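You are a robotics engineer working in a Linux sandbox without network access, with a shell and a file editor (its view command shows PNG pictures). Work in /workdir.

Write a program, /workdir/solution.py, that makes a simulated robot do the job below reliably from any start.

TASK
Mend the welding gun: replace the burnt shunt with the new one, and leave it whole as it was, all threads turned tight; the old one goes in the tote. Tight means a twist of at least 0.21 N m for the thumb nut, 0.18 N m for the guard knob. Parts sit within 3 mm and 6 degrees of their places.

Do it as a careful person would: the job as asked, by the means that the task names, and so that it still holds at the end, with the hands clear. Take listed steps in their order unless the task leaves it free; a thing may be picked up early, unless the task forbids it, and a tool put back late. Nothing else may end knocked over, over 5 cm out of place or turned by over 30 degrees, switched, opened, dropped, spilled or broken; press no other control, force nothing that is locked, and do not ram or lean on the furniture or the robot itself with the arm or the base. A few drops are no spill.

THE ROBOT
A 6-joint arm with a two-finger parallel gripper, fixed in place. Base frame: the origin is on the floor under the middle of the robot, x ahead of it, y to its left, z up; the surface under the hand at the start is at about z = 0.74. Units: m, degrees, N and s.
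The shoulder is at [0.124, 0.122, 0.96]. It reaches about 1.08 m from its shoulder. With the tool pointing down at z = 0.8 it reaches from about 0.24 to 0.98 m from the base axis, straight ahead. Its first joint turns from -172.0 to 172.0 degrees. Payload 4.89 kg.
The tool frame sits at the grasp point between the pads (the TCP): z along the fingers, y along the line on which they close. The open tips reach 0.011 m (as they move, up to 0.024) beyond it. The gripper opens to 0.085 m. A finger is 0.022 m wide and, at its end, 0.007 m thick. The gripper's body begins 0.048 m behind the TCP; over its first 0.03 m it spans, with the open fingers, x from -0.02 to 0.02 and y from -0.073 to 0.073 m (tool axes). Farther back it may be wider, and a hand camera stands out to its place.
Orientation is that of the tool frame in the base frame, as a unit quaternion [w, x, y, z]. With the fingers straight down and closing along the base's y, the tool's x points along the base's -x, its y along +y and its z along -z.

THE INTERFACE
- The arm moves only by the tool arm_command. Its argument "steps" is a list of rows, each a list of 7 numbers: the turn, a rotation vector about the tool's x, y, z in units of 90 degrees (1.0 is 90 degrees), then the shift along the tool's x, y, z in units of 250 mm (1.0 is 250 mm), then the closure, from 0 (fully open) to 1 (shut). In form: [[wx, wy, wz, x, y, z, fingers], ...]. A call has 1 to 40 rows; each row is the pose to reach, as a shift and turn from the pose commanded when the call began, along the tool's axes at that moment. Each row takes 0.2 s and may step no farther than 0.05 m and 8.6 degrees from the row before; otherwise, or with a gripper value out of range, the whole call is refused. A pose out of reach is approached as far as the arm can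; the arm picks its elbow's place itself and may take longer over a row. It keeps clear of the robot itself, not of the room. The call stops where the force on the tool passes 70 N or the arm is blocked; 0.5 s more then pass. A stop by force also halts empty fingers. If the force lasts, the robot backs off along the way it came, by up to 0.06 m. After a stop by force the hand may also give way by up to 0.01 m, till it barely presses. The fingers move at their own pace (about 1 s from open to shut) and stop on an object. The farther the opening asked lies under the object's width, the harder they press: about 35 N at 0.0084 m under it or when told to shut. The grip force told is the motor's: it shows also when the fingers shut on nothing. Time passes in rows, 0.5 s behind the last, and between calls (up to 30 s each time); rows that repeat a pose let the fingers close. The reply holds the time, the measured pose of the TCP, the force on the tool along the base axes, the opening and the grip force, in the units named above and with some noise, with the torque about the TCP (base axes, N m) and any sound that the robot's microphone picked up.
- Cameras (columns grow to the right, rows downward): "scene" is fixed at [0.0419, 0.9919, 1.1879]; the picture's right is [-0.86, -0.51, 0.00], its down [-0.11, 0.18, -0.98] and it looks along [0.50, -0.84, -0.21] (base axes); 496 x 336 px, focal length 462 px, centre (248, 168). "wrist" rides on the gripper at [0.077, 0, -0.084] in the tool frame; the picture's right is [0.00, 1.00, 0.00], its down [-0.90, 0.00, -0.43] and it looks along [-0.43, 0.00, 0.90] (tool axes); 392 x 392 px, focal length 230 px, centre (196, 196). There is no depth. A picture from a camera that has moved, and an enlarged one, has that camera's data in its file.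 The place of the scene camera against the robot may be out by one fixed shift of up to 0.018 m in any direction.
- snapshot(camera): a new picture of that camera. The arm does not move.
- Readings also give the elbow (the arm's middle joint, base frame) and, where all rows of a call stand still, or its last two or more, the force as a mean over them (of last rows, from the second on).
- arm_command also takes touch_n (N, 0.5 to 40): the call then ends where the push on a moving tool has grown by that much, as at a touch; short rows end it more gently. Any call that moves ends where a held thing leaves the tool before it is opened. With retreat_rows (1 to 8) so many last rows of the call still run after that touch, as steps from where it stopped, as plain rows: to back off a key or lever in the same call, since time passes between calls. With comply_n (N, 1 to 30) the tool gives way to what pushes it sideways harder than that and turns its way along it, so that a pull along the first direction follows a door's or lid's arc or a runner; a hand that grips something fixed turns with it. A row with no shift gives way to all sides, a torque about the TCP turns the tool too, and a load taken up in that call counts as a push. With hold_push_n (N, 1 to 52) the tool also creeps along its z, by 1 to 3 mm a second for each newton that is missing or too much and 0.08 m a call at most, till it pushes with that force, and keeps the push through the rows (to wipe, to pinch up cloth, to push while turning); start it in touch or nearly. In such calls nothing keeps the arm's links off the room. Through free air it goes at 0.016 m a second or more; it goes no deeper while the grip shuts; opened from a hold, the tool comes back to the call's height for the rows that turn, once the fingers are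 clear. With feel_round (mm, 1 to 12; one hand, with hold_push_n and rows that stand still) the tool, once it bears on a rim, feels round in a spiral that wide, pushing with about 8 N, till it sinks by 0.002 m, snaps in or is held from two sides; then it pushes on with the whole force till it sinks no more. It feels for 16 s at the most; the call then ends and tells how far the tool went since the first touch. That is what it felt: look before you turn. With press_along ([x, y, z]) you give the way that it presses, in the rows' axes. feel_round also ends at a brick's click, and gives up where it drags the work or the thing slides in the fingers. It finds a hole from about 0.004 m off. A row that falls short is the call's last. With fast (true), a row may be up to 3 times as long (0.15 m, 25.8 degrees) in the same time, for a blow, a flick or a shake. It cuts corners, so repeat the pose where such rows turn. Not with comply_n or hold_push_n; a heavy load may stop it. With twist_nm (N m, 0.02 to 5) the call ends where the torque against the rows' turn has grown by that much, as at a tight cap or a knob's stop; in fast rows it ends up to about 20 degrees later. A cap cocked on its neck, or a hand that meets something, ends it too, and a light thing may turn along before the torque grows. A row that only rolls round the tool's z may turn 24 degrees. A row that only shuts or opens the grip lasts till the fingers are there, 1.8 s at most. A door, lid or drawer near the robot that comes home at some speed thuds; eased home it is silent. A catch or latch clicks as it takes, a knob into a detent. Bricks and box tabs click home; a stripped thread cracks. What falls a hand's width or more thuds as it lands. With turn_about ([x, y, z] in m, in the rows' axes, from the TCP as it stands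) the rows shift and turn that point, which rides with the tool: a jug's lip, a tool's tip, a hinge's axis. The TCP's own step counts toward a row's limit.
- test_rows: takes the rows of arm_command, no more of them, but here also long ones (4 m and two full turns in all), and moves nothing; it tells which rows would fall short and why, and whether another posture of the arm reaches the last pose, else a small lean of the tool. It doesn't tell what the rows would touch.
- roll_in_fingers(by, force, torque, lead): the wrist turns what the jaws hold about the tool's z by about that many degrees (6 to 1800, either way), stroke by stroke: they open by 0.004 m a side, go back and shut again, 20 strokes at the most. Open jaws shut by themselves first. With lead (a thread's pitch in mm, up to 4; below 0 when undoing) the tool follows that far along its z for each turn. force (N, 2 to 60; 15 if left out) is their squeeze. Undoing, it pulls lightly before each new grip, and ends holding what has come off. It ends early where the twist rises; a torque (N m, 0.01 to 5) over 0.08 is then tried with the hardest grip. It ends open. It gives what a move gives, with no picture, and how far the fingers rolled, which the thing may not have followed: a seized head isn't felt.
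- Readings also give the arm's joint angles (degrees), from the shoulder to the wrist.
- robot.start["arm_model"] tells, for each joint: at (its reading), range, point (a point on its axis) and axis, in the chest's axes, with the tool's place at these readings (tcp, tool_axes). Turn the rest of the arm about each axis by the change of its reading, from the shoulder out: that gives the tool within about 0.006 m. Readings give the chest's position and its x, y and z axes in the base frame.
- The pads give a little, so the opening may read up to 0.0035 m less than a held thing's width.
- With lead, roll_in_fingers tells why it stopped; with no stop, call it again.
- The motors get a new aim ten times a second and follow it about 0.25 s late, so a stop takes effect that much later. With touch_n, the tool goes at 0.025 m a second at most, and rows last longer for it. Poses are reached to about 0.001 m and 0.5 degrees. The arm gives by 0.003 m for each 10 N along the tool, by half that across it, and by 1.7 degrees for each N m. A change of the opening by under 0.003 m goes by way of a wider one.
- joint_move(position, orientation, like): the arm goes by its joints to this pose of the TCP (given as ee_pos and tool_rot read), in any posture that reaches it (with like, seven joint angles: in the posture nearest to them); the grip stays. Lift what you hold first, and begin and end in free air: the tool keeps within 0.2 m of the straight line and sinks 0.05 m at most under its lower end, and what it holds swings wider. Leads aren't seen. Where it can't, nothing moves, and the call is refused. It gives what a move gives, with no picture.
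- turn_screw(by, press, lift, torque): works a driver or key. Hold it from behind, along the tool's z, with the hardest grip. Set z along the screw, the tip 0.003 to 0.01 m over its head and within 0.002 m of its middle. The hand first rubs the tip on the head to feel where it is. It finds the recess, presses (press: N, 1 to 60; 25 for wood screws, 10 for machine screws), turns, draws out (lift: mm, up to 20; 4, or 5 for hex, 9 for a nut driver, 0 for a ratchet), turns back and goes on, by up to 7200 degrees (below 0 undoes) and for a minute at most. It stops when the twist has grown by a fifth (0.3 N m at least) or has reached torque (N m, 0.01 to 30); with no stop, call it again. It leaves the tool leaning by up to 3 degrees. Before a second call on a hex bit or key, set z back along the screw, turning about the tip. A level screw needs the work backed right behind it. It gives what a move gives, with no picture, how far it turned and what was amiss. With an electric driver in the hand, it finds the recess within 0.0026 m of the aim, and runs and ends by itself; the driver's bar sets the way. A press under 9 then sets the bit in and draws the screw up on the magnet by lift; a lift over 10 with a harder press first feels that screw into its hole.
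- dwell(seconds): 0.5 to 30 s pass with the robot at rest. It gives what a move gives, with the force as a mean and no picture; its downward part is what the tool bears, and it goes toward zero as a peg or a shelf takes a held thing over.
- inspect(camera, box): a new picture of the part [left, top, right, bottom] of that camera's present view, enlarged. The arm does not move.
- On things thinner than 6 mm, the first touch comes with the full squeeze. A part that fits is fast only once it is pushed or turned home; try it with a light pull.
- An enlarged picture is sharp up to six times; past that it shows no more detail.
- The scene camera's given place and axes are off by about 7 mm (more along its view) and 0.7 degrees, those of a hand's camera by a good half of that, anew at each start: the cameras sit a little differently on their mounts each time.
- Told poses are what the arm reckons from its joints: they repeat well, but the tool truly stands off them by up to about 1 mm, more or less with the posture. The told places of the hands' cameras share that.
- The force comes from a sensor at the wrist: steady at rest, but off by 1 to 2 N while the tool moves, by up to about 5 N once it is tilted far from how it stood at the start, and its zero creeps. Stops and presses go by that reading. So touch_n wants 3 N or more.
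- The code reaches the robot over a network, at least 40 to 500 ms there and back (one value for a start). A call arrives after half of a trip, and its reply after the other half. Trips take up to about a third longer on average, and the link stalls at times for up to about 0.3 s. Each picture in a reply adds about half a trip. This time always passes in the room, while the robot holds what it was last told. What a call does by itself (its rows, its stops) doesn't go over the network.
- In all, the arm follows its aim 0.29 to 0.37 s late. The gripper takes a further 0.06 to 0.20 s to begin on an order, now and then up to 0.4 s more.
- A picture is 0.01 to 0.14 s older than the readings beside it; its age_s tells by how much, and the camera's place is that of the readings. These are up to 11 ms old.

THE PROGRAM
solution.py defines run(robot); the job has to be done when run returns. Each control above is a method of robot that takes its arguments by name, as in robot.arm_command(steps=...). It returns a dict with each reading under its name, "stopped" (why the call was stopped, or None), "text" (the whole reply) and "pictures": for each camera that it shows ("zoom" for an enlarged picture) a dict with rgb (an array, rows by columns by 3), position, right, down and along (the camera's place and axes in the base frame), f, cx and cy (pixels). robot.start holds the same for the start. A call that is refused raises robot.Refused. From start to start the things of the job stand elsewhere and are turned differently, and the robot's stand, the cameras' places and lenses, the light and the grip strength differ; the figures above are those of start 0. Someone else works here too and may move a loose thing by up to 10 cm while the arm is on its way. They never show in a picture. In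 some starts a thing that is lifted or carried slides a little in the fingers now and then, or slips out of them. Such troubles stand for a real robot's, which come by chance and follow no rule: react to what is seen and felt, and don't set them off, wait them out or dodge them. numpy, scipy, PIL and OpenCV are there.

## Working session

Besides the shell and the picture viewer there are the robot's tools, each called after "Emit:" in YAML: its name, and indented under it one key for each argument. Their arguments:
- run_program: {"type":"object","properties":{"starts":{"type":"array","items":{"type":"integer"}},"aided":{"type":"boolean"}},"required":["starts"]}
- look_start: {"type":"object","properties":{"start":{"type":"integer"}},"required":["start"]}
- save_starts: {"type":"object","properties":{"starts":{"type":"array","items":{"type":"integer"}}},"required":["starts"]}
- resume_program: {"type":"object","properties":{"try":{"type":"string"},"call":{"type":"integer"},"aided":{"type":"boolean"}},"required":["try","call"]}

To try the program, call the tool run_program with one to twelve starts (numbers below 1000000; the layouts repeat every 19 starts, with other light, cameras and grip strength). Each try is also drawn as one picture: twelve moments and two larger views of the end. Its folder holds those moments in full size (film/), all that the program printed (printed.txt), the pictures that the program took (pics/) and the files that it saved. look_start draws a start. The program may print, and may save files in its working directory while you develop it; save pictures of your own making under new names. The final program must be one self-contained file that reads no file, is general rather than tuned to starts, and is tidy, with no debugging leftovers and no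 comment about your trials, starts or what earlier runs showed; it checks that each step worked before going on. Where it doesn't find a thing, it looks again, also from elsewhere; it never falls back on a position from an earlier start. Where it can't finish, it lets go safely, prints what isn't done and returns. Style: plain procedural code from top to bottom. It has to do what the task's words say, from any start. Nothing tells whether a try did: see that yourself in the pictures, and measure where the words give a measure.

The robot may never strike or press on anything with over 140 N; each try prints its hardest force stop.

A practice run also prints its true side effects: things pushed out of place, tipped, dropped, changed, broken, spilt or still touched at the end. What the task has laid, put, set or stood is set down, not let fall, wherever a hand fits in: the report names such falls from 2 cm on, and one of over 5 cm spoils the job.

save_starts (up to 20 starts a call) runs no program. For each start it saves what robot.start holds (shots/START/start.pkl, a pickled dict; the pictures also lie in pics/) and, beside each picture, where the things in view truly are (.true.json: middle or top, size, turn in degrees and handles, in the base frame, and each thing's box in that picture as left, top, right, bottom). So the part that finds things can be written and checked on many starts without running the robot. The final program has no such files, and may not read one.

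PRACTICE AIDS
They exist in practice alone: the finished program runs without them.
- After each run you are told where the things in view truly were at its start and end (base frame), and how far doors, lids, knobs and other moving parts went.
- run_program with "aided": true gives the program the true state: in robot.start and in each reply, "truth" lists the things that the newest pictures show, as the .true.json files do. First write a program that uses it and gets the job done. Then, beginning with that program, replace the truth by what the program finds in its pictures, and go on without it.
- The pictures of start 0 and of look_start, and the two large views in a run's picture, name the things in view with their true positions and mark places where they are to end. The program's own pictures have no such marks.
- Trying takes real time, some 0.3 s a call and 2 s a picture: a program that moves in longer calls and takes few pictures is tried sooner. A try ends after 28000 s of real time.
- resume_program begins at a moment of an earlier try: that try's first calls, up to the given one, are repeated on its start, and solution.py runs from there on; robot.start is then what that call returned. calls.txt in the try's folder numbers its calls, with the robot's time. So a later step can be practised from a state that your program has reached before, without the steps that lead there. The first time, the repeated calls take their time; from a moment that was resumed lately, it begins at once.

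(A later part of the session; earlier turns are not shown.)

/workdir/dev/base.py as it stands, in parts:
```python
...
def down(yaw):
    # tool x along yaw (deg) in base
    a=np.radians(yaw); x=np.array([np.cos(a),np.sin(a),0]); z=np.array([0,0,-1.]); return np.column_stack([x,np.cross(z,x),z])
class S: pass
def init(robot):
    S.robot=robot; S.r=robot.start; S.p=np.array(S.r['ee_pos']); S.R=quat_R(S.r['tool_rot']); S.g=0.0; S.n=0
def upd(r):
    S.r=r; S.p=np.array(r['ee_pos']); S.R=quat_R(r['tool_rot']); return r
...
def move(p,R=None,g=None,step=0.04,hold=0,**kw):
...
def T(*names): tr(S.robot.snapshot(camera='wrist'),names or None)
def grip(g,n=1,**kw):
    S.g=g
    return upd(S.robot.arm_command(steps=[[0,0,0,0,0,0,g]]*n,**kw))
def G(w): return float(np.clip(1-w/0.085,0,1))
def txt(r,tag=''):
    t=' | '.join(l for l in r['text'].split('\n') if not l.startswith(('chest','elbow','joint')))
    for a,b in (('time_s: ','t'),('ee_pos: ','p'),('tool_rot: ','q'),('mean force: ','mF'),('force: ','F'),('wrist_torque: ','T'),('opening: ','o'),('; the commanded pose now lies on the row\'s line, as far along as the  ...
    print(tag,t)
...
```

View /tmp/m.png

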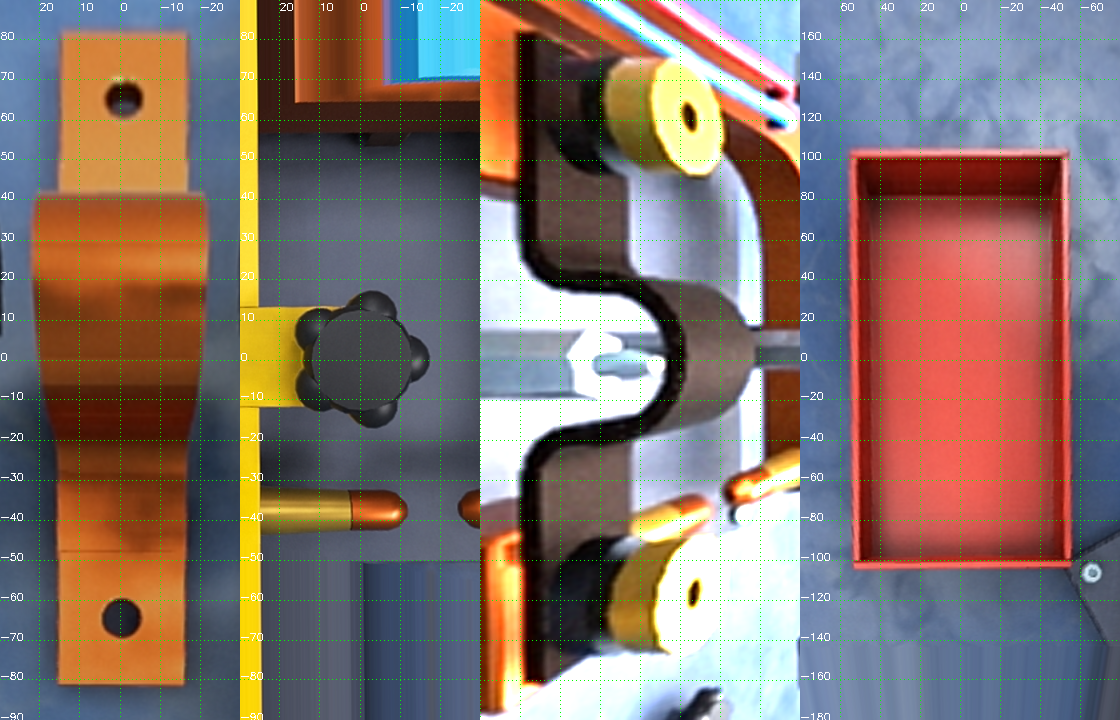

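```bash
cd /workdir; cat > dev/ex11.py <<'EOF'
def run(robot):
    init(robot); k=np.array([0.6098,-0.0515,0])
    def cmd(rows,tag=None,**kw):
        try: r=upd(robot.arm_command(steps=[[float(v) for v in x] for x in rows],**kw))
        except robot.Refused as e: print('REFUSED',tag,e); return None
        if tag: txt(r,tag)
        return r
    move([0.61,0,0.91],down(180),g=G(0.008),hold=1)
    r=move([0.61,0,0.875],touch_n=4,step=0.002); txt(r,'guard top')
    move([0.61,0,0.92],down(180),g=G(0.045),hold=1)
    move(k+[0,0,0.92],down(100)); move(k+[0,0,0.889],down(10),hold=1); print(S.r['joint angles'])
    def roll(a,dz,g,tag=None,**kw):
        n=int(np.ceil(abs(a)/23.5)); rows=[[0,0,-a*i/n/90,0,0,-dz*i/n/0.25,g] for i in range(1,n+1)]
        return cmd(rows+[rows[-1]]*2,tag,**kw)
    for i in range(10):
        r=grip(1.0); f0=r['mean force']
        r=roll(300,0.0008+0.0015,1.0,'roll %s'%f0)
        if r is None:
            r=roll(300,0,1.0,'roll0'); r=cmd([[0,0,0,0,0,-0.0023/.25,1]]*3,'pull')
        if r['mean force'][2]-f0[2]>-2:
            r=move(S.p+[0,0,0.008],g=1.0,step=0.001,touch_n=5); txt(r,'test')
            if not r['stopped']: break
        grip(G(0.045)); roll(-300,0,G(0.045)); move(k+[0,0,0.889+0.00083*(i+1)],down(10))
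    T('knob')
    move(S.p+[0,0,0.02]); roll(0.1,0,1.0); T('knob')
    p=S.p.copy()
    for d in ([0,0,0],[0.001,0,0],[0,0.001,0],[-0.001,0,0],[0,-0.001,0]):
        move(p+d,hold=1); r=move(p+d-[0,0,0.035],touch_n=5,step=0.003); txt(r,'down %s'%d); T('knob'); move(S.p+[0,0,0.012])
    move(p+[0.0025,0,0],hold=1); r=move(S.p-[0,0,0.035],touch_n=4,step=0.003); txt(r,'off'); T('knob')
    r=cmd([[0,0,0,0,0,0,1]]*5,'feel',hold_push_n=8,feel_round=4); T('knob')
EOF
cat dev/base.py dev/ex11.py > solution.py
```

```text
(no output)
```

Emit:
run_program:
  starts: [0]
  aided: true

```text
start 0: the program ran to its end; ended at 144 s after 73 calls; force stops 0; side effects: wg knob is still touched; picture: runs/013_start0/film.png
truly, at the start (base frame, m): new shunt middle [0.738, 0.238, 0.761], turned 24.0 degrees; pressure washer middle [0.545, 0.0, 0.821], turned -90.0 degrees; shunt guard middle [0.61, 0.0, 0.844], turned -90.0 degrees; guard knob middle [0.61, -0.052, 0.872], turned -90.0 degrees; burnt shunt middle [0.61, 0.0, 0.831], turned -90.0 degrees; tote top [0.665, -0.395, 0.744], turned -85.0 degrees
truly, at the end (base frame, m): new shunt middle [0.738, 0.238, 0.761], turned 24.0 degrees; pressure washer middle [0.545, 0.0, 0.821], turned -90.0 degrees; shunt guard middle [0.61, 0.0, 0.844], turned -90.0 degrees; guard knob middle [0.61, -0.052, 0.878], turned 150.0 degrees; burnt shunt middle [0.61, 0.0, 0.831], turned -90.0 degrees; tote top [0.665, -0.395, 0.744], turned -85.0 degrees; tote middle [0.665, -0.395, 0.757], turned -85.0 degrees; leaflet middle [0.984, 0.045, 0.873], turned -89.0 degrees
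1, 0.07, -0.02] | o0.0324 | grip_F34.7
roll [0.24, -2.05, 0.43] t89.8 | p[0.61, -0.052, 0.8953] | q[-0.001, 0.907, -0.422, 0.0] | F[-0.6, -0.5, -2.9] | mF[-0.34, -0.59, -2.88] | T[0.03, -0.06, -0.01] | o0.0327 | grip_F35.5
roll [0.46, -2.59, 0.4] t101.8 | p[0.6095, -0.0519, 0.8978] | q[-0.002, 0.907, -0.421, 0.001] | F[1.7, -3.1, -0.2] | mF[1.68, -3.4, -0.39] | T[-0.05, -0.02, -0.01] | o0.0336 | grip_F35.2
test t104.4 | p[0.6093, -0.0516, 0.9052] | q[-0.004, 0.906, -0.424, 0.0] | F[-0.3, -0.2, -0.4] | T[0.03, -0.03, -0.02] | o0.0336 | grip_F34.6
     guard knob [0.609, -0.051, 0.888] 150.0 1 [0.876, 0.9]
     guard knob [0.61, -0.051, 0.908] 150.0 0 [0.897, 0.92]
down [0, 0, 0] t111.3 | p[0.6101, -0.0521, 0.8955] | q[0.001, 0.906, -0.424, -0.001] | F[1.6, -3.2, 0.5] | T[-0.05, -0.03, 0.0] | o0.0336 | grip_F34.6 | stopped in row 12: touch
     guard knob [0.61, -0.052, 0.878] 150.0 0 [0.867, 0.89]
down [0.001, 0, 0] t116.4 | p[0.6117, -0.0513, 0.9008] | q[0.0, 0.906, -0.424, -0.001] | F[0.1, -0.2, 1.0] | T[0.01, -0.02, 0.03] | o0.0336 | grip_F35.2 | stopped in row 11: touch
     guard knob [0.611, -0.051, 0.884] 150.0 0 [0.872, 0.895]
down [0, 0.001, 0] t121.5 | p[0.6101, -0.0503, 0.901] | q[-0.001, 0.906, -0.424, -0.002] | F[-0.4, -0.2, 1.0] | T[0.01, -0.09, -0.01] | o0.0336 | grip_F34.9 | stopped in row 11: touch
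     guard knob [0.61, -0.05, 0.884] 150.0 0 [0.872, 0.895]
down [-0.001, 0, 0] t127.0 | p[0.61, -0.052, 0.8958] | q[0.001, 0.906, -0.423, 0.0] | F[2.0, -3.5, 1.1] | T[0.03, -0.04, 0.03] | o0.0336 | grip_F35.0 | stopped in row 12: touch
     guard knob [0.61, -0.052, 0.878] 150.0 0 [0.867, 0.89]
down [0, -0.001, 0] t132.4 | p[0.6102, -0.0523, 0.8958] | q[0.0, 0.906, -0.424, -0.002] | F[-0.2, -0.2, 1.1] | T[0.01, -0.01, 0.01] | o0.0336 | grip_F34.5 | stopped in row 12: touch
     guard knob [0.61, -0.052, 0.878] 150.0 0 [0.867, 0.89]
off t137.5 | p[0.6126, -0.0515, 0.9008] | q[0.0, 0.906, -0.424, -0.001] | F[0.1, -0.6, 1.0] | T[0.06, -0.02, 0.0] | o0.0336 | grip_F34.6 | stopped in row 10: touch
     guard knob [0.613, -0.052, 0.884] 150.0 0 [0.872, 0.895]
feel t144.0 | p[0.6098, -0.052, 0.8956] | q[0.0, 0.906, -0.424, 0.0] | F[0.5, -0.4, 1.1] | mF[-0.03, -0.17, 7.6] | T[0.05, -0.01, 0.0] | o0.0336 | grip_F34.7 | the tool went since the first touch: [-0.0028, -0.0004, -0.005] | stopped in row 5: it sank and bears again, or is held from two sides; the commanded pose is now the measured one
     guard knob [0.61, -0.052, 0.878] 150.0 0 [0.867, 0.89]
```

```bash
cd /workdir; d=$(ls -d runs/* | tail -1); echo $d; cd $d; cat printed.txt | head -16 | sed -e 's/| T\[[^|]*//'
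```

```text
runs/013_start0
guard top t6.1 | p[0.61, 0.0004, 0.8852] | q[-0.002, 0.001, 1.0, 0.0] | F[0.4, -0.2, 0.7] | o0.0081 | grip_F0.0 | stopped in row 16: touch
[-19.4, 16.9, 0.0, 110.2, 126.9, 89.9, 150.5]
roll [0.28, -1.81, 0.4] t19.2 | p[0.6098, -0.052, 0.8894] | q[-0.002, 0.906, -0.424, 0.001] | F[-1.1, -1.2, -4.4] | mF[-1.04, -1.38, -3.87] | o0.0327 | grip_F35.5
roll [0.41, -2.39, 0.4] t30.9 | p[0.6097, -0.0519, 0.8905] | q[0.002, 0.905, -0.425, 0.001] | F[1.4, -3.2, -2.3] | mF[0.96, -3.16, -2.41] | o0.0336 | grip_F34.8
roll [0.17, -0.88, 0.13] t42.8 | p[0.6102, -0.0522, 0.8916] | q[0.002, 0.907, -0.421, 0.001] | F[-0.5, -0.2, -2.0] | mF[-0.51, -0.12, -1.75] | o0.0324 | grip_F34.9
test t44.2 | p[0.6102, -0.0522, 0.8916] | q[0.002, 0.907, -0.422, 0.001] | F[-1.2, 0.4, 0.2] | o0.0324 | grip_F35.0 | stopped in row 4: touch
roll [0.14, -1.75, 0.13] t55.3 | p[0.6098, -0.0522, 0.8928] | q[-0.002, 0.906, -0.424, 0.003] | F[1.6, -4.0, -2.3] | mF[1.12, -4.28, -1.95] | o0.0327 | grip_F34.4
roll [0.07, -1.6, 0.46] t67.0 | p[0.61, -0.0522, 0.8933] | q[0.001, 0.906, -0.423, 0.0] | F[1.6, -0.5, -3.1] | mF[1.91, -1.37, -2.05] | o0.0336 | grip_F34.7
roll [-0.03, -1.32, 0.44] t78.5 | p[0.61, -0.0521, 0.894] | q[0.003, 0.906, -0.423, 0.002] | F[-0.4, -0.7, -1.4] | mF[0.81, -0.35, -2.02] | o0.0324 | grip_F34.7
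roll [0.24, -2.05, 0.43] t89.8 | p[0.61, -0.052, 0.8953] | q[-0.001, 0.907, -0.422, 0.0] | F[-0.6, -0.5, -2.9] | mF[-0.34, -0.59, -2.88] | o0.0327 | grip_F35.5
roll [0.46, -2.59, 0.4] t101.8 | p[0.6095, -0.0519, 0.8978] | q[-0.002, 0.907, -0.421, 0.001] | F[1.7, -3.1, -0.2] | mF[1.68, -3.4, -0.39] | o0.0336 | grip_F35.2
test t104.4 | p[0.6093, -0.0516, 0.9052] | q[-0.004, 0.906, -0.424, 0.0] | F[-0.3, -0.2, -0.4] | o0.0336 | grip_F34.6
     guard knob [0.609, -0.051, 0.888] 150.0 1 [0.876, 0.9]
     guard knob [0.61, -0.051, 0.908] 150.0 0 [0.897, 0.92]
down [0, 0, 0] t111.3 | p[0.6101, -0.0521, 0.8955] | q[0.001, 0.906, -0.424, -0.001] | F[1.6, -3.2, 0.5] | o0.0336 | grip_F34.6 | stopped in row 12: touch
     guard knob [0.61, -0.052, 0.878] 150.0 0 [0.867, 0.89]
```

```bash
cd /workdir; ls; ls dev runs; cat dev/base.py; cat dev/geo.py
```

```text
dev
pics
runs
shots
solution.py
start0
dev:
base.py
cal2.py
ex1.py
ex10.py
ex11.py
ex2.py
ex3.py
ex4.py
ex5.py
ex6.py
ex7.py
ex8.py
ex9.py
geo.py
lay.py
lm.py
meas.py
meas2.py
mont.py

runs:
002_start0
003_start0
004_start0
005_start0
006_start0
007_start0
008_start0
009_start0
010_start0
011_start0
012_start1
012_start10
012_start15
012_start17
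012_start18
012_start3
012_start4
012_start5
012_start6
012_start9
013_start0
import numpy as np, cv2, pickle
from scipy.spatial.transform import Rotation as Rot

def quat_R(q): return Rot.from_quat([q[1],q[2],q[3],q[0]]).as_matrix()
def R_quat(R):
    q=Rot.from_matrix(R).as_quat(); return [float(q[3]),float(q[0]),float(q[1]),float(q[2])]
def down(yaw):
    # tool x along yaw (deg) in base
    a=np.radians(yaw); x=np.array([np.cos(a),np.sin(a),0]); z=np.array([0,0,-1.]); return np.column_stack([x,np.cross(z,x),z])
class S: pass
def init(robot):
    S.robot=robot; S.r=robot.start; S.p=np.array(S.r['ee_pos']); S.R=quat_R(S.r['tool_rot']); S.g=0.0; S.n=0
def upd(r):
    S.r=r; S.p=np.array(r['ee_pos']); S.R=quat_R(r['tool_rot']); return r
def brief(tag,r):
    print(tag,'t',r['time_s'],'p',r['ee_pos'],'q',r['tool_rot'],'F',r['force'],'T',r['wrist_torque'],'op',r['opening'],r['grip_force'],'stop',r['stopped'],list(r.get('pictures',{}).keys()))
def move(p,R=None,g=None,step=0.04,hold=0,**kw):
    if R is None: R=S.R
    if g is None: g=S.g
    S.g=g
    for k in range(4):
        d=S.R.T@(np.array(p)-S.p); w=Rot.from_matrix(S.R.T@R).as_rotvec(degrees=True)
        n=max(1,int(np.ceil(max(np.linalg.norm(d)/step,np.linalg.norm(w)/8))))
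        rows=[[*(w*i/n/90),*(d*i/n/0.25),g] for i in range(1,n+1)]
        rows+= [rows[-1]]*hold
        r=upd(S.robot.arm_command(steps=[[float(x) for x in row] for row in rows[:40]],**kw))
        if n<=40 or r['stopped']: break
    return r
def save(name,pic):
    pickle.dump((pic,S.p,S.R),open(name+'.pkl','wb'))
    cv2.imwrite(name+'.png',pic['rgb'][:,:,::-1])
def snap(name=None,cam='wrist'):
    r=S.robot.snapshot(camera=cam); pic=r['pictures'][cam]
    if name: save(name,pic)
    return pic
def zoom(box,name=None,cam='wrist'):
    r=S.robot.inspect(camera=cam,box=[int(b) for b in box]); pic=r['pictures']['zoom']
    if name: save(name,pic)
    return pic
def proj(pic,P):
    d=np.asarray(P,float)-pic['position']; z=d@pic['along']
    return np.stack([pic['cx']+pic['f']*(d@pic['right'])/z,pic['cy']+pic['f']*(d@pic['down'])/z],-1)
def Ry(a): return Rot.from_euler('y',a,degrees=True).as_matrix()
def Rx(a): return Rot.from_euler('x',a,degrees=True).as_matrix()
def Rz(a): return Rot.from_euler('z',a,degrees=True).as_matrix()
CAM=np.array([0.077,0,-0.084])
def lookat(P,R,dist):
    al=R@np.array([-0.43,0,0.903]); return np.array(P)-al*dist-R@CAM
def tr(r,names=None):
    for t in r.get('truth') or []:
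        if names is None or any(n in t['name'] for n in names): print('    ',t['name'],t.get('centre',t.get('top')),t['yaw'],t.get('tilt'),t.get('foot_top_z'))
def T(*names): tr(S.robot.snapshot(camera='wrist'),names or None)
def grip(g,n=1,**kw):
    S.g=g
    return upd(S.robot.arm_command(steps=[[0,0,0,0,0,0,g]]*n,**kw))
def G(w): return float(np.clip(1-w/0.085,0,1))
def txt(r,tag=''):
    t=' | '.join(l for l in r['text'].split('\n') if not l.startswith(('chest','elbow','joint')))
    for a,b in (('time_s: ','t'),('ee_pos: ','p'),('tool_rot: ','q'),('mean force: ','mF'),('force: ','F'),('wrist_torque: ','T'),('opening: ','o'),('; the commanded pose now lies on the row\'s line, as far along as the tool got',''),('the force on the tool changed by as much as was asked','touch')): t=t.replace(a,b)
    print(tag,t)
def park(x,y,zt,g,R=None):
    if R is None: R=down(180)
    r=move([S.p[0],S.p[1],0.93],R)
    r=move([x,y,0.93],R); 
    r=move([x,y,zt+0.008],R); 
    r=move([x,y,zt-0.01],R,touch_n=4); txt(r,'park')
    r=grip(g); 
    r=move([x,y,0.83],R,hold=2)
import numpy as np, cv2, pickle, glob, json
from scipy.spatial.transform import Rotation as Rot
from scipy.optimize import least_squares
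from scipy.ndimage import map_coordinates
def Rz(a): return Rot.from_euler('z',a,degrees=True).as_matrix()
def mk(pic):
    C=np.column_stack([pic['right'],pic['down'],pic['along']]); u,_,v=np.linalg.svd(C)
    return dict(img=pic['rgb'].astype('f4'),pos=np.array(pic['position']),C=u@v,f=pic['f'],c=np.array([pic['cx'],pic['cy']])-0.5)
def cor(cam,x): return dict(cam,pos=cam['pos']+cam['C']@x[:3],C=cam['C']@Rot.from_rotvec(x[3:6]).as_matrix())
def proj(cam,P):
    d=(np.asarray(P)-cam['pos'])@cam['C']; return cam['c']+cam['f']*d[...,:2]/d[...,2:]
def plane(cam,uv,z):
    uv=np.asarray(uv,float); d=np.concatenate([(uv-cam['c'])/cam['f'],np.ones(uv.shape[:-1]+(1,))],-1)@cam['C'].T
    return cam['pos']+d*((z-cam['pos'][2])/d[...,2:])
def samp(img,uv):
    uv=uv.astype('f4'); return cv2.remap(img,uv[...,0],uv[...,1],cv2.INTER_CUBIC,borderMode=cv2.BORDER_REPLICATE)
def edges(cam,P,T,reach):
    uv=proj(cam,P); t=proj(cam,P+1e-4*T)-uv; n=np.column_stack([t[:,1],-t[:,0]]); n/=np.linalg.norm(n,axis=1)[:,None]
    s=np.arange(-reach,reach+.01,.25)
    pr=samp(cv2.GaussianBlur(cam['img'],(0,0),0.7),uv[:,None]+s[None,:,None]*n[:,None])
    g=np.linalg.norm(pr[:,4:]-pr[:,:-4],axis=2); s=s[2:-2]
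    k=np.argmax(g,1); i=np.arange(len(k))
    w=np.clip(g-0.6*g[i,k][:,None],0,None)*(abs(s[None]-s[k][:,None])<2); off=(w*s).sum(1)/(w.sum(1)+1e-9)
    ok=(g[i,k]>10)&(uv>4).all(1)&(uv<387).all(1)&(k>0)&(k<len(s)-1)
    return uv+off[:,None]*n,n,ok
def guard(d,cam,o,R,ns=10):
    L,W,l,w,H,h,dz=d; P=[];T=[]
    for su in(1,-1):
        for sv in (1,-1):
            for a,b,n,z0,dep in (((L,0),(L,W-.002),(1,0),0,H),((w+.004,W),(L-.002,W),(0,1),0,H),((w,W+.006),(w,l-.002),(1,0),dz,h),((0,l),(w-.002,l),(0,1),dz,h)):
                a=np.array([a[0]*su,a[1]*sv,z0]);b=np.array([b[0]*su,b[1]*sv,z0]);n=np.array([n[0]*su,n[1]*sv,0.])
                front=(R@n)@(cam['pos']-(o+R@a))>0
                p=a+(b-a)*np.linspace(0,1,ns)[:,None]-[0,0,dep*front]
                P.append(p);T.append(np.tile((b-a)/np.linalg.norm(b-a),(ns,1)))
    return np.vstack(P),np.vstack(T)
def calib(cams,c,a,d,freed=False,z=0.861):
    x=np.r_[np.zeros(6),c[0],c[1],a,d]
    x0=x.copy()
    for reach in (10,6,3,2.5):
        E=[]
        for cam in cams:
            k=cor(cam,x); o=np.r_[x[6:8],z]; R=Rz(x[8]); P,T=guard(x[9:],k,o,R)
            E.append((k,o,R,*edges(k,o+P@R.T,T@R.T,reach)))
        def res(y):
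            out=[]
            for cam,(k0,o0,R0,t,n,ok) in zip(cams,E):
                P,_=guard(y[9:],k0,o0,R0)
                out.append(((proj(cor(cam,y),np.r_[y[6:8],z]+P@Rz(y[8]).T)-t)*n).sum(1)[ok])
            return np.r_[np.concatenate(out),(y[9:]-x0[9:])*(100 if freed and reach<4 else 1e5)]
        s=least_squares(res,x,loss='cauchy',f_scale=reach/8,x_scale=np.r_[[1e-3]*8,.1,[1e-3]*7]); x=s.x
    return x,np.median(abs(s.fun))
def log(run): return {e['name']:e for e in pickle.load(open(f'/workdir/runs/{run}/log.pkl','rb'))}
if __name__=='__main__':
    out={}
    for run in sorted(glob.glob('/workdir/runs/012_*')):
        run=run.split('/')[-1]; L=log(run); g=[t for t in L['cal1']['truth'] if t['name']=='shunt guard'][0]
        cams=[mk(L['cal%d'%k]['pic']) for k in range(4)]
        x,r=calib(cams,g['centre'],g['yaw']+90,[.088,.028,.066,.013,.033,.0025,0],True)
        out[run]=x
        print(run,'dt',np.round(x[:3]*1e3,1),'dR',np.round(np.degrees(x[3:6]),2),'gun err',np.round((x[6:8]-g['centre'][:2])*1e3,1),round(x[8]-g['yaw']-90,2),'dims',np.round(x[9:]*1e3,1),round(r,2))
    pickle.dump(out,open('/tmp/cal.pkl','wb'))
```

```bash
cd /workdir; cat dev/cal2.py; cat dev/lay.py dev/mont.py dev/lm.py; cat dev/ex11.py; cat dev/meas.py dev/meas2.py
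```

```text
from geo import *
import geo
def proj2(cam,P):
    d=(np.asarray(P)-cam['pos'])@cam['C']; q=d[...,:2]/d[...,2:]
    return cam['c']+cam['f']*q*(1+cam.get('k',0)*(q**2).sum(-1,keepdims=True))
geo.proj=proj2
def cor2(cam,x): return dict(cor(cam,x),f=cam['f']*(1+x[9]),k=x[10],c=cam['c']+x[11:13])
D=[.088,.028,.066,.014,.033,.002,0]
def calib2(cams,c,a,free,z=0.861):
    x=np.r_[np.zeros(6),c[0],c[1],a,0,0,0,0,0]
    for reach in (10,6,3,2.5,2.5):
        E=[]
        for cam in cams:
            k=cor2(cam,x); o=np.r_[x[6:8],z]; R=Rz(x[8]); P,T=guard(D,k,o,R)
            t,n,ok=edges(k,o+P@R.T,T@R.T,reach)
            uv=proj2(k,o+P@R.T); sg=np.sign(((uv-proj2(k,o+0.98*P*[1,1,0]@R.T+P*[0,0,1]))*n).sum(1))
            E.append((P,t,n,ok&((uv[:,1]<225)|(abs(uv[:,0]-196)<70)&(uv[:,1]<340)),sg))
        def res(y):
            out=[(((proj2(cor2(cam,y),np.r_[y[6:8],z]+P@Rz(y[8]).T)-t)*n).sum(1)+y[13]*sg)[ok] for cam,(P,t,n,ok,sg) in zip(cams,E)]
            return np.r_[np.concatenate(out),y[9:]*np.where(np.array(free)*(reach<4),0.01,1e4)]
        s=least_squares(res,x,loss='cauchy',f_scale=reach/8,x_scale=np.r_[[1e-3]*8,.1,1e-3,1e-3,1,1,1]); x=s.x
    return x,np.median(abs(s.fun))
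if __name__=='__main__':
  for free in ([0,0,0,0,1],[1,1,0,0,1]):
    out={}
    for run in sorted(glob.glob('/workdir/runs/012_*')):
        run=run.split('/')[-1]; L=log(run); g=[t for t in L['cal1']['truth'] if t['name']=='shunt guard'][0]
        cams=[mk(L[k]['pic']) for k in ('cal0','cal1','cal2','cal3','over0','over1')]
        x,r=calib2(cams,g['centre'],g['yaw']+90,free); out[run]=x
        print(run,'dt',np.round(x[:3]*1e3,1),'dR',np.round(np.degrees(x[3:6]),2),'gun err',np.round((x[6:8]-g['centre'][:2])*1e3,1),round(x[8]-g['yaw']-90,2),'f,k,c,b',np.round(x[9:],3),round(r,2))
    pickle.dump(out,open('/tmp/cal%d.pkl'%free[0],'wb'))
import json,pickle,numpy as np,cv2
def truth(i):
    d={}
    for c in ('scene','wrist'):
        for t in json.load(open(f'/workdir/shots/{i}/pics/000_{c}.true.json'))['things']: d[t['name']]=t
    return d
if __name__=='__main__':
  tiles=[]
  for i in range(19):
    d=truth(i); g=d['shunt guard']; c=np.array(g['centre'][:2]); a=np.radians(g['yaw']+90)
    M=np.array([[np.cos(a),np.sin(a)],[-np.sin(a),np.cos(a)]])
    f=lambda p: np.round(M@(np.array(p[:2])-c),3)
    t=d.get('tote')
    print(i,'base',f([0,0]),'dist',np.round(np.linalg.norm(c),2),'shunt',f(d['new shunt']['centre']),(d['new shunt']['yaw']-g['yaw'])%180,'r',np.round(np.linalg.norm(d['new shunt']['centre'][:2]),2),'tote',(f(t.get('top',t.get('centre'))),(t['yaw']-g['yaw']+90)%180-90,np.round(np.linalg.norm(t.get('top',t.get('centre'))[:2]),2)) if t else None)
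    s=pickle.load(open(f'/workdir/shots/{i}/start.pkl','rb')); p=s['pictures']['scene']
    U,V=np.meshgrid(np.linspace(0.7,-0.7,350),np.linspace(0.95,-0.95,475),indexing='ij')
    P=np.dstack([c[0]+M[0,0]*U+M[1,0]*V,c[1]+M[0,1]*U+M[1,1]*V,0*U+0.74])-p['position']
    z=P@p['along']; im=cv2.remap(p['rgb'],(p['cx']+p['f']*(P@p['right'])/z).astype('f4'),(p['cy']+p['f']*(P@p['down'])/z).astype('f4'),cv2.INTER_LINEAR)
    b=f([0,0]); cv2.circle(im,(int((0.95-b[1])*250),int((0.7-b[0])*250)),225,(0,255,0),1)
    tiles.append(im)
  tiles.append(tiles[0]*0)
  cv2.imwrite('/tmp/m.png',np.vstack([np.hstack(tiles[k:k+4]) for k in range(0,20,4)])[:,:,::-1])
import sys
from PIL import Image, ImageDraw
# mont.py out cols scale files...
out=sys.argv[1]; cols=int(sys.argv[2]); sc=float(sys.argv[3]); fs=sys.argv[4:]
ims=[Image.open(f).convert('RGB') for f in fs]
ims=[i.resize((int(i.width*sc),int(i.height*sc)),Image.LANCZOS) for i in ims]
w=max(i.width for i in ims); h=max(i.height for i in ims)
M=Image.new('RGB',(w*cols,h*((len(ims)+cols-1)//cols)))
for k,i in enumerate(ims):
    ImageDraw.Draw(i).text((3,3),fs[k].split('/')[-1][:-4],fill=(0,255,0))
    M.paste(i,(w*(k%cols),h*(k//cols)))
M.save(out)
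import sys,pickle,numpy as np,cv2
# lm.py cols scale run:name ...
cols=int(sys.argv[1]); sc=float(sys.argv[2]); T=[]
for a in sys.argv[3:]:
    run,names=a.split(':'); L=pickle.load(open(f'/workdir/runs/{run}/log.pkl','rb'))
    for n in names.split(','):
        for e in L:
            if e['name']==n:
                im=cv2.resize(e['pic']['rgb'],None,fx=sc,fy=sc,interpolation=cv2.INTER_CUBIC if sc>1 else cv2.INTER_AREA).copy()
                cv2.putText(im,run[4:]+' '+n,(3,12),0,0.4,(0,255,0)); T.append(im)
while len(T)%cols: T.append(T[0]*0)
cv2.imwrite('/tmp/m.png',np.vstack([np.hstack(T[k:k+cols]) for k in range(0,len(T),cols)])[:,:,::-1])
def run(robot):
    init(robot); k=np.array([0.6098,-0.0515,0])
    def cmd(rows,tag=None,**kw):
        try: r=upd(robot.arm_command(steps=[[float(v) for v in x] for x in rows],**kw))
        except robot.Refused as e: print('REFUSED',tag,e); return None
        if tag: txt(r,tag)
        return r
    move([0.61,0,0.91],down(180),g=G(0.008),hold=1)
    r=move([0.61,0,0.875],touch_n=4,step=0.002); txt(r,'guard top')
    move([0.61,0,0.92],down(180),g=G(0.045),hold=1)
    move(k+[0,0,0.92],down(100)); move(k+[0,0,0.889],down(10),hold=1); print(S.r['joint angles'])
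    def roll(a,dz,g,tag=None,**kw):
        n=int(np.ceil(abs(a)/23.5)); rows=[[0,0,-a*i/n/90,0,0,-dz*i/n/0.25,g] for i in range(1,n+1)]
        return cmd(rows+[rows[-1]]*2,tag,**kw)
    for i in range(10):
        r=grip(1.0); f0=r['mean force']
        r=roll(300,0.0008+0.0015,1.0,'roll %s'%f0)
        if r is None:
            r=roll(300,0,1.0,'roll0'); r=cmd([[0,0,0,0,0,-0.0023/.25,1]]*3,'pull')
        if r['mean force'][2]-f0[2]>-2:
            r=move(S.p+[0,0,0.008],g=1.0,step=0.001,touch_n=5); txt(r,'test')
            if not r['stopped']: break
        grip(G(0.045)); roll(-300,0,G(0.045)); move(k+[0,0,0.889+0.00083*(i+1)],down(10))
    T('knob')
    move(S.p+[0,0,0.02]); roll(0.1,0,1.0); T('knob')
    p=S.p.copy()
    for d in ([0,0,0],[0.001,0,0],[0,0.001,0],[-0.001,0,0],[0,-0.001,0]):
        move(p+d,hold=1); r=move(p+d-[0,0,0.035],touch_n=5,step=0.003); txt(r,'down %s'%d); T('knob'); move(S.p+[0,0,0.012])
    move(p+[0.0025,0,0],hold=1); r=move(S.p-[0,0,0.035],touch_n=4,step=0.003); txt(r,'off'); T('knob')
    r=cmd([[0,0,0,0,0,0,1]]*5,'feel',hold_push_n=8,feel_round=4); T('knob')
from cal2 import *
def ld(run,n): 
    pic,p,R=pickle.load(open(f'/workdir/runs/{run}/{n}.pkl','rb')); return mk(pic)
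cams=[ld('002_start0',n) for n in('g1','g2','g3')]+[ld('004_start0','a4'),mk(pickle.load(open('../shots/0/start.pkl','rb'))['pictures']['wrist'])]
X0,r=calib2(cams,[0.61,0],0,[0,0,0,0,1])
def ortho(cam,o,a,z,ur,vr,res=0.0005,step=0.01):
    us=np.arange(ur[1],ur[0],-res); vs=np.arange(vr[1],vr[0],-res); U,V=np.meshgrid(us,vs,indexing='ij')
    P=np.dstack([U,V,0*U])@Rz(a).T+[o[0],o[1],z]
    im=np.clip(samp(cam['img'],proj(cam,P)),0,255).astype('u1').copy()
    for u in np.arange(np.ceil(ur[0]/step),ur[1]/step):
        y=int((ur[1]-u*step)/res); im[y:y+1,::4]=(0,255,0); cv2.putText(im,'%d'%round(u*step*1000),(0,y),0,0.35,(255,255,255))
    for v in np.arange(np.ceil(vr[0]/step),vr[1]/step):
        x=int((vr[1]-v*step)/res); im[::4,x:x+1]=(0,255,0); cv2.putText(im,'%d'%round(v*step*1000),(x,10),0,0.35,(255,255,255))
    return im
if __name__=='__main__':
    print(np.round(X0,4),r)
    C=pickle.load(open('/tmp/cal0.pkl','rb'))
    L=log('012_start15'); x=C['012_start15']
    ims=[ortho(cor(mk(L['over1']['pic']),x),x[6:8],x[8],0.748,(-.14,.16),(-.02,.24),step=.02),ortho(cor(mk(L['over0']['pic']),x),x[6:8],x[8],0.748,(-.14,.16),(-.26,0),step=.02)]
    L=log('012_start4'); x=C['012_start4']
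    ims+=[ortho(cor(mk(L[n]['pic']),x),x[6:8],x[8],0.83,(-.14,.16),(-.02,.24),step=.02) for n in('cal1','over1')]
    cv2.imwrite('/tmp/m.png',np.hstack(ims)[:,:,::-1])
from meas import *
def circ(cam,c,z,r,sector=(0,360),fixz=True):
    a=np.radians(np.linspace(*sector,72,endpoint=False)); D=np.column_stack([np.cos(a),np.sin(a),0*a]); T=np.column_stack([-D[:,1],D[:,0],0*a])
    x=np.array([c[0],c[1],r]); sc=cam['f']/230
    for reach in (4*sc,2.5*sc,2+sc/2,2+sc/2):
        t,n,ok=edges(cam,[x[0],x[1],z]+x[2]*D,T,reach)
        s=least_squares(lambda y:((proj(cam,[y[0],y[1],z]+y[2]*D)-t)*n).sum(1)[ok],x,loss='cauchy',f_scale=.5,x_scale=1e-3); x=s.x
    return np.round(x*1e3,2),round(np.median(abs(s.fun)),2),ok.sum()
K=lambda run,n: cor(ld(run,n),X0)
k=K('002_start0','g2z'); print('knob top',circ(k,[.61,-.052],.884,.013))
k=K('005_start0','a3')
for x in(.545,.675): print('nut',circ(k,[x,0],.844,.0147),circ(k,[x,0],.844,.004))
k=K('006_start0','n0_1'); print('washer',circ(k,[.545,0],.826,.015),'tip',circ(k,[.545,0],.838,.003))
k=K('006_start0','n1_1'); print('washer',circ(k,[.675,0],.826,.015),'tip',circ(k,[.675,0],.838,.003))
k=K('007_start0','n0_1'); print('held washer',circ(k,[.5455,0],.8745,.015),circ(k,[.5455,0],.8745,.0044))
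k=K('005_start0','a1'); print('guard holes',circ(k,[.61,-.052],.8854,.004),circ(k,[.61,.052],.8854,.004))
k=K('004_start0','a5'); print('m6 tip',circ(k,[.61,-.052],.873,.002))
C=pickle.load(open('/tmp/cal0.pkl','rb')); ims=[]
for run in('012_start1','012_start6'):
    L=log(run); e=L['shunt_open']; k=cor(mk(e['pic']),C[run]); t=[t for t in e['truth'] if t['name']=='new shunt'][0]; c=np.array(t['centre']); d=Rz(t['yaw']+90)[:,0]
    print('shunt holes',[circ(k,c+s*d*.065,.746,.005) for s in(1,-1)])
ims.append(ortho(k,c,t['yaw']+90,.746,(-.09,.09),(-.03,.03),res=.00025))
ims.append(ortho(K('002_start0','g2z'),[.61,-.052],0,.878,(-.09,.09),(-.03,.03),res=.00025))
# side view of the shunt: plane v=+0.016
k=K('005_start0','a5'); us=np.arange(.09,-.09,-.00025); zs=np.arange(.80,.88,.00025); U,Z=np.meshgrid(us,zs,indexing='ij')
im=np.clip(samp(k['img'],proj(k,np.dstack([.61+U,0*U+.0168,Z])))*2.5,0,255).astype('u1'); im[::40,::4]=(0,255,0); im[::4,::40]=(0,255,0); ims.append(im)
L=log('012_start3'); e=L['tote']; k=cor(mk(e['pic']),C['012_start3'])
ims.append(ortho(k,[.788,-.469],-119,.775,(-.18,.18),(-.08,.08),step=.02))
cv2.imwrite('/tmp/m.png',np.hstack([i[:720] for i in ims])[:,:,::-1])
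```

View /workdir/start0/pics/000_scene.png

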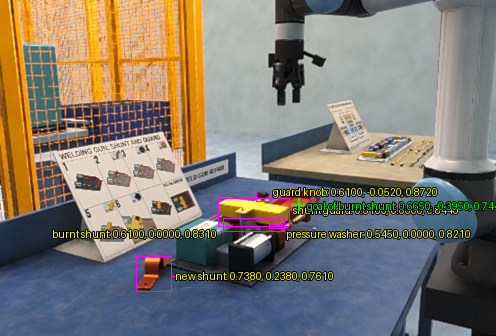

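View /workdir/start0/pics/000_wrist.png

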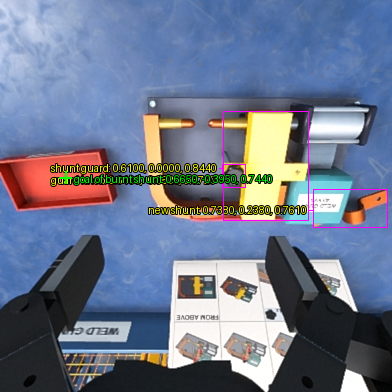

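```bash
cd /workdir; for r in 002 004 005 006 007; do echo $r; ls runs/${r}_start0/*.png | xargs -n1 basename | tr '\n' ' '; echo; done; python dev/mont.py /tmp/m.png 5 1 $(ls runs/005_start0/a*.png runs/006_start0/n*.png | head -15); python - <<'E'
import pickle
s=pickle.load(open('/workdir/shots/0/start.pkl','rb'))
for k,v in s.items():
    if k!='pictures': print(k,repr(v)[:900])
import json
print(open('/workdir/shots/0/pics/000_wrist.true.json').read())
E
```

```text
002
film.png g1.png g1z.png g2.png g2z.png g3.png g3z.png leaf.png leaf_a.png leaf_b.png leaf_c.png leaf_s.png 
004
a0.png a1.png a2.png a3.png a4.png a5.png a6.png a7.png film.png 
005
a0.png a1.png a2.png a3.png a4.png a5.png a6.png a7.png a8.png film.png 
006
film.png n0_0.png n0_1.png n0_2.png n1_0.png n1_1.png n1_2.png w0.png w1.png 
007
film.png n0_0.png n0_1.png n0_2.png n1_0.png n1_1.png n1_2.png w0.png w1.png w2.png w3.png w4.png w5.png 
stopped None
text 'time_s: 0.0\nee_pos: [0.5646, -0.1152, 1.1227]\ntool_rot: [0.0, 0.0, 1.0, 0.0]\nforce: [0.0, 0.0, 0.0]\nwrist_torque: [0.0, 0.0, 0.0]\nopening: 0.0852\ngrip_force: 0.1\njoint angles: [-27.8, 1.1, 0.0, 91.8, 93.0, 90.0, -27.8]\nelbow: [0.0709, 0.0021, 1.385]\nchest position: [-0.0, -0.0, 0.96]\nchest axes: [[1.0, -0.0002, 0.0], [0.0002, 1.0, 0.0], [0.0, 0.0, 1.0]]'
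time_s 0.0
ee_pos [0.5646, -0.1152, 1.1227]
tool_rot [0.0, 0.0, 1.0, 0.0]
force [0.0, 0.0, 0.0]
wrist_torque [0.0, 0.0, 0.0]
opening 0.0852
grip_force 0.1
joint angles [-27.8, 1.1, 0.0, 91.8, 93.0, 90.0, -27.8]
elbow [0.0709, 0.0021, 1.385]
chest position [-0.0, -0.0, 0.96]
chest axes [[1.0, -0.0002, 0.0], [0.0002, 1.0, 0.0], [0.0, 0.0, 1.0]]
arm_model {'at': [-27.84, 1.12, 0.0, 91.84, 92.98, 89.99, -27.82], 'range': [[-170.0, 170.0], [-95.0, 112.0], [0.0, 0.0], [2.0, 164.0], [-66.0, 273.0], [-170.0, 170.0], [-175.0, 175.0]], 'point': [[0.06, 0.0, 0.0], [0.1244, 0.122, 0.0], [0.1244, 0.122, 0.0], [0.0706, 0.0023, 0.4249], [0.4168, -0.1805, 0.4047], [0.4761, -0.0682, 0.4047], [0.5645, -0.1149, 0.3047]], 'axis': [[0.0, 0.0, 1.0], [0.467, 0.8842, 0.0], [0.0, 0.0, 0.0], [0.467, 0.8842, 0.0], [-0.467, -0.8842, 0.0], [-0.8842, 0.467, -0.0004], [0.0004, -0.0001, -1.0]], 'slides': [False, False, False, False, False, False, False], 'tcp': [0.5646, -0.1149, 0.1627], 'tool_axes': [[-1.0, 0.0005, -0.0004], [0.0005, 1.0, -0.0001], [0.0004, -0.0001, -1.0]]}
{"time_s": 0.0, "things": [{"name": "new shunt", "centre": [0.738, 0.238, 0.761], "size": [0.032, 0.164, 0.043], "yaw": 24.0, "tilt": 0, "foot_top_z": [0.74, 0.783], "box": [313, 189, 387, 227]}, {"name": "pressure washer", "centre": [0.545, 0.0, 0.821], "size": [0.031, 0.029, 0.01], "yaw": -90.0, "tilt": 0, "foot_top_z": [0.816, 0.826]}, {"name": "shunt guard", "centre": [0.61, 0.0, 0.844], "size": [0.132, 0.176, 0.033], "yaw": -90.0, "tilt": 0, "foot_top_z": [0.828, 0.861], "box": [223, 111, 308, 220]}, {"name": "guard knob", "centre": [0.61, -0.052, 0.872], "size": [0.034, 0.032, 0.023], "yaw": -90.0, "tilt": 0, "foot_top_z": [0.861, 0.884], "box": [222, 164, 245, 187]}, {"name": "burnt shunt", "centre": [0.61, 0.0, 0.831], "size":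 [0.032, 0.164, 0.043], "yaw": -90.0, "tilt": 0, "foot_top_z": [0.81, 0.853]}, {"name": "tote", "top": [0.665, -0.395, 0.744], "size": [0.198, 0.098], "yaw": -85.0}]}
```

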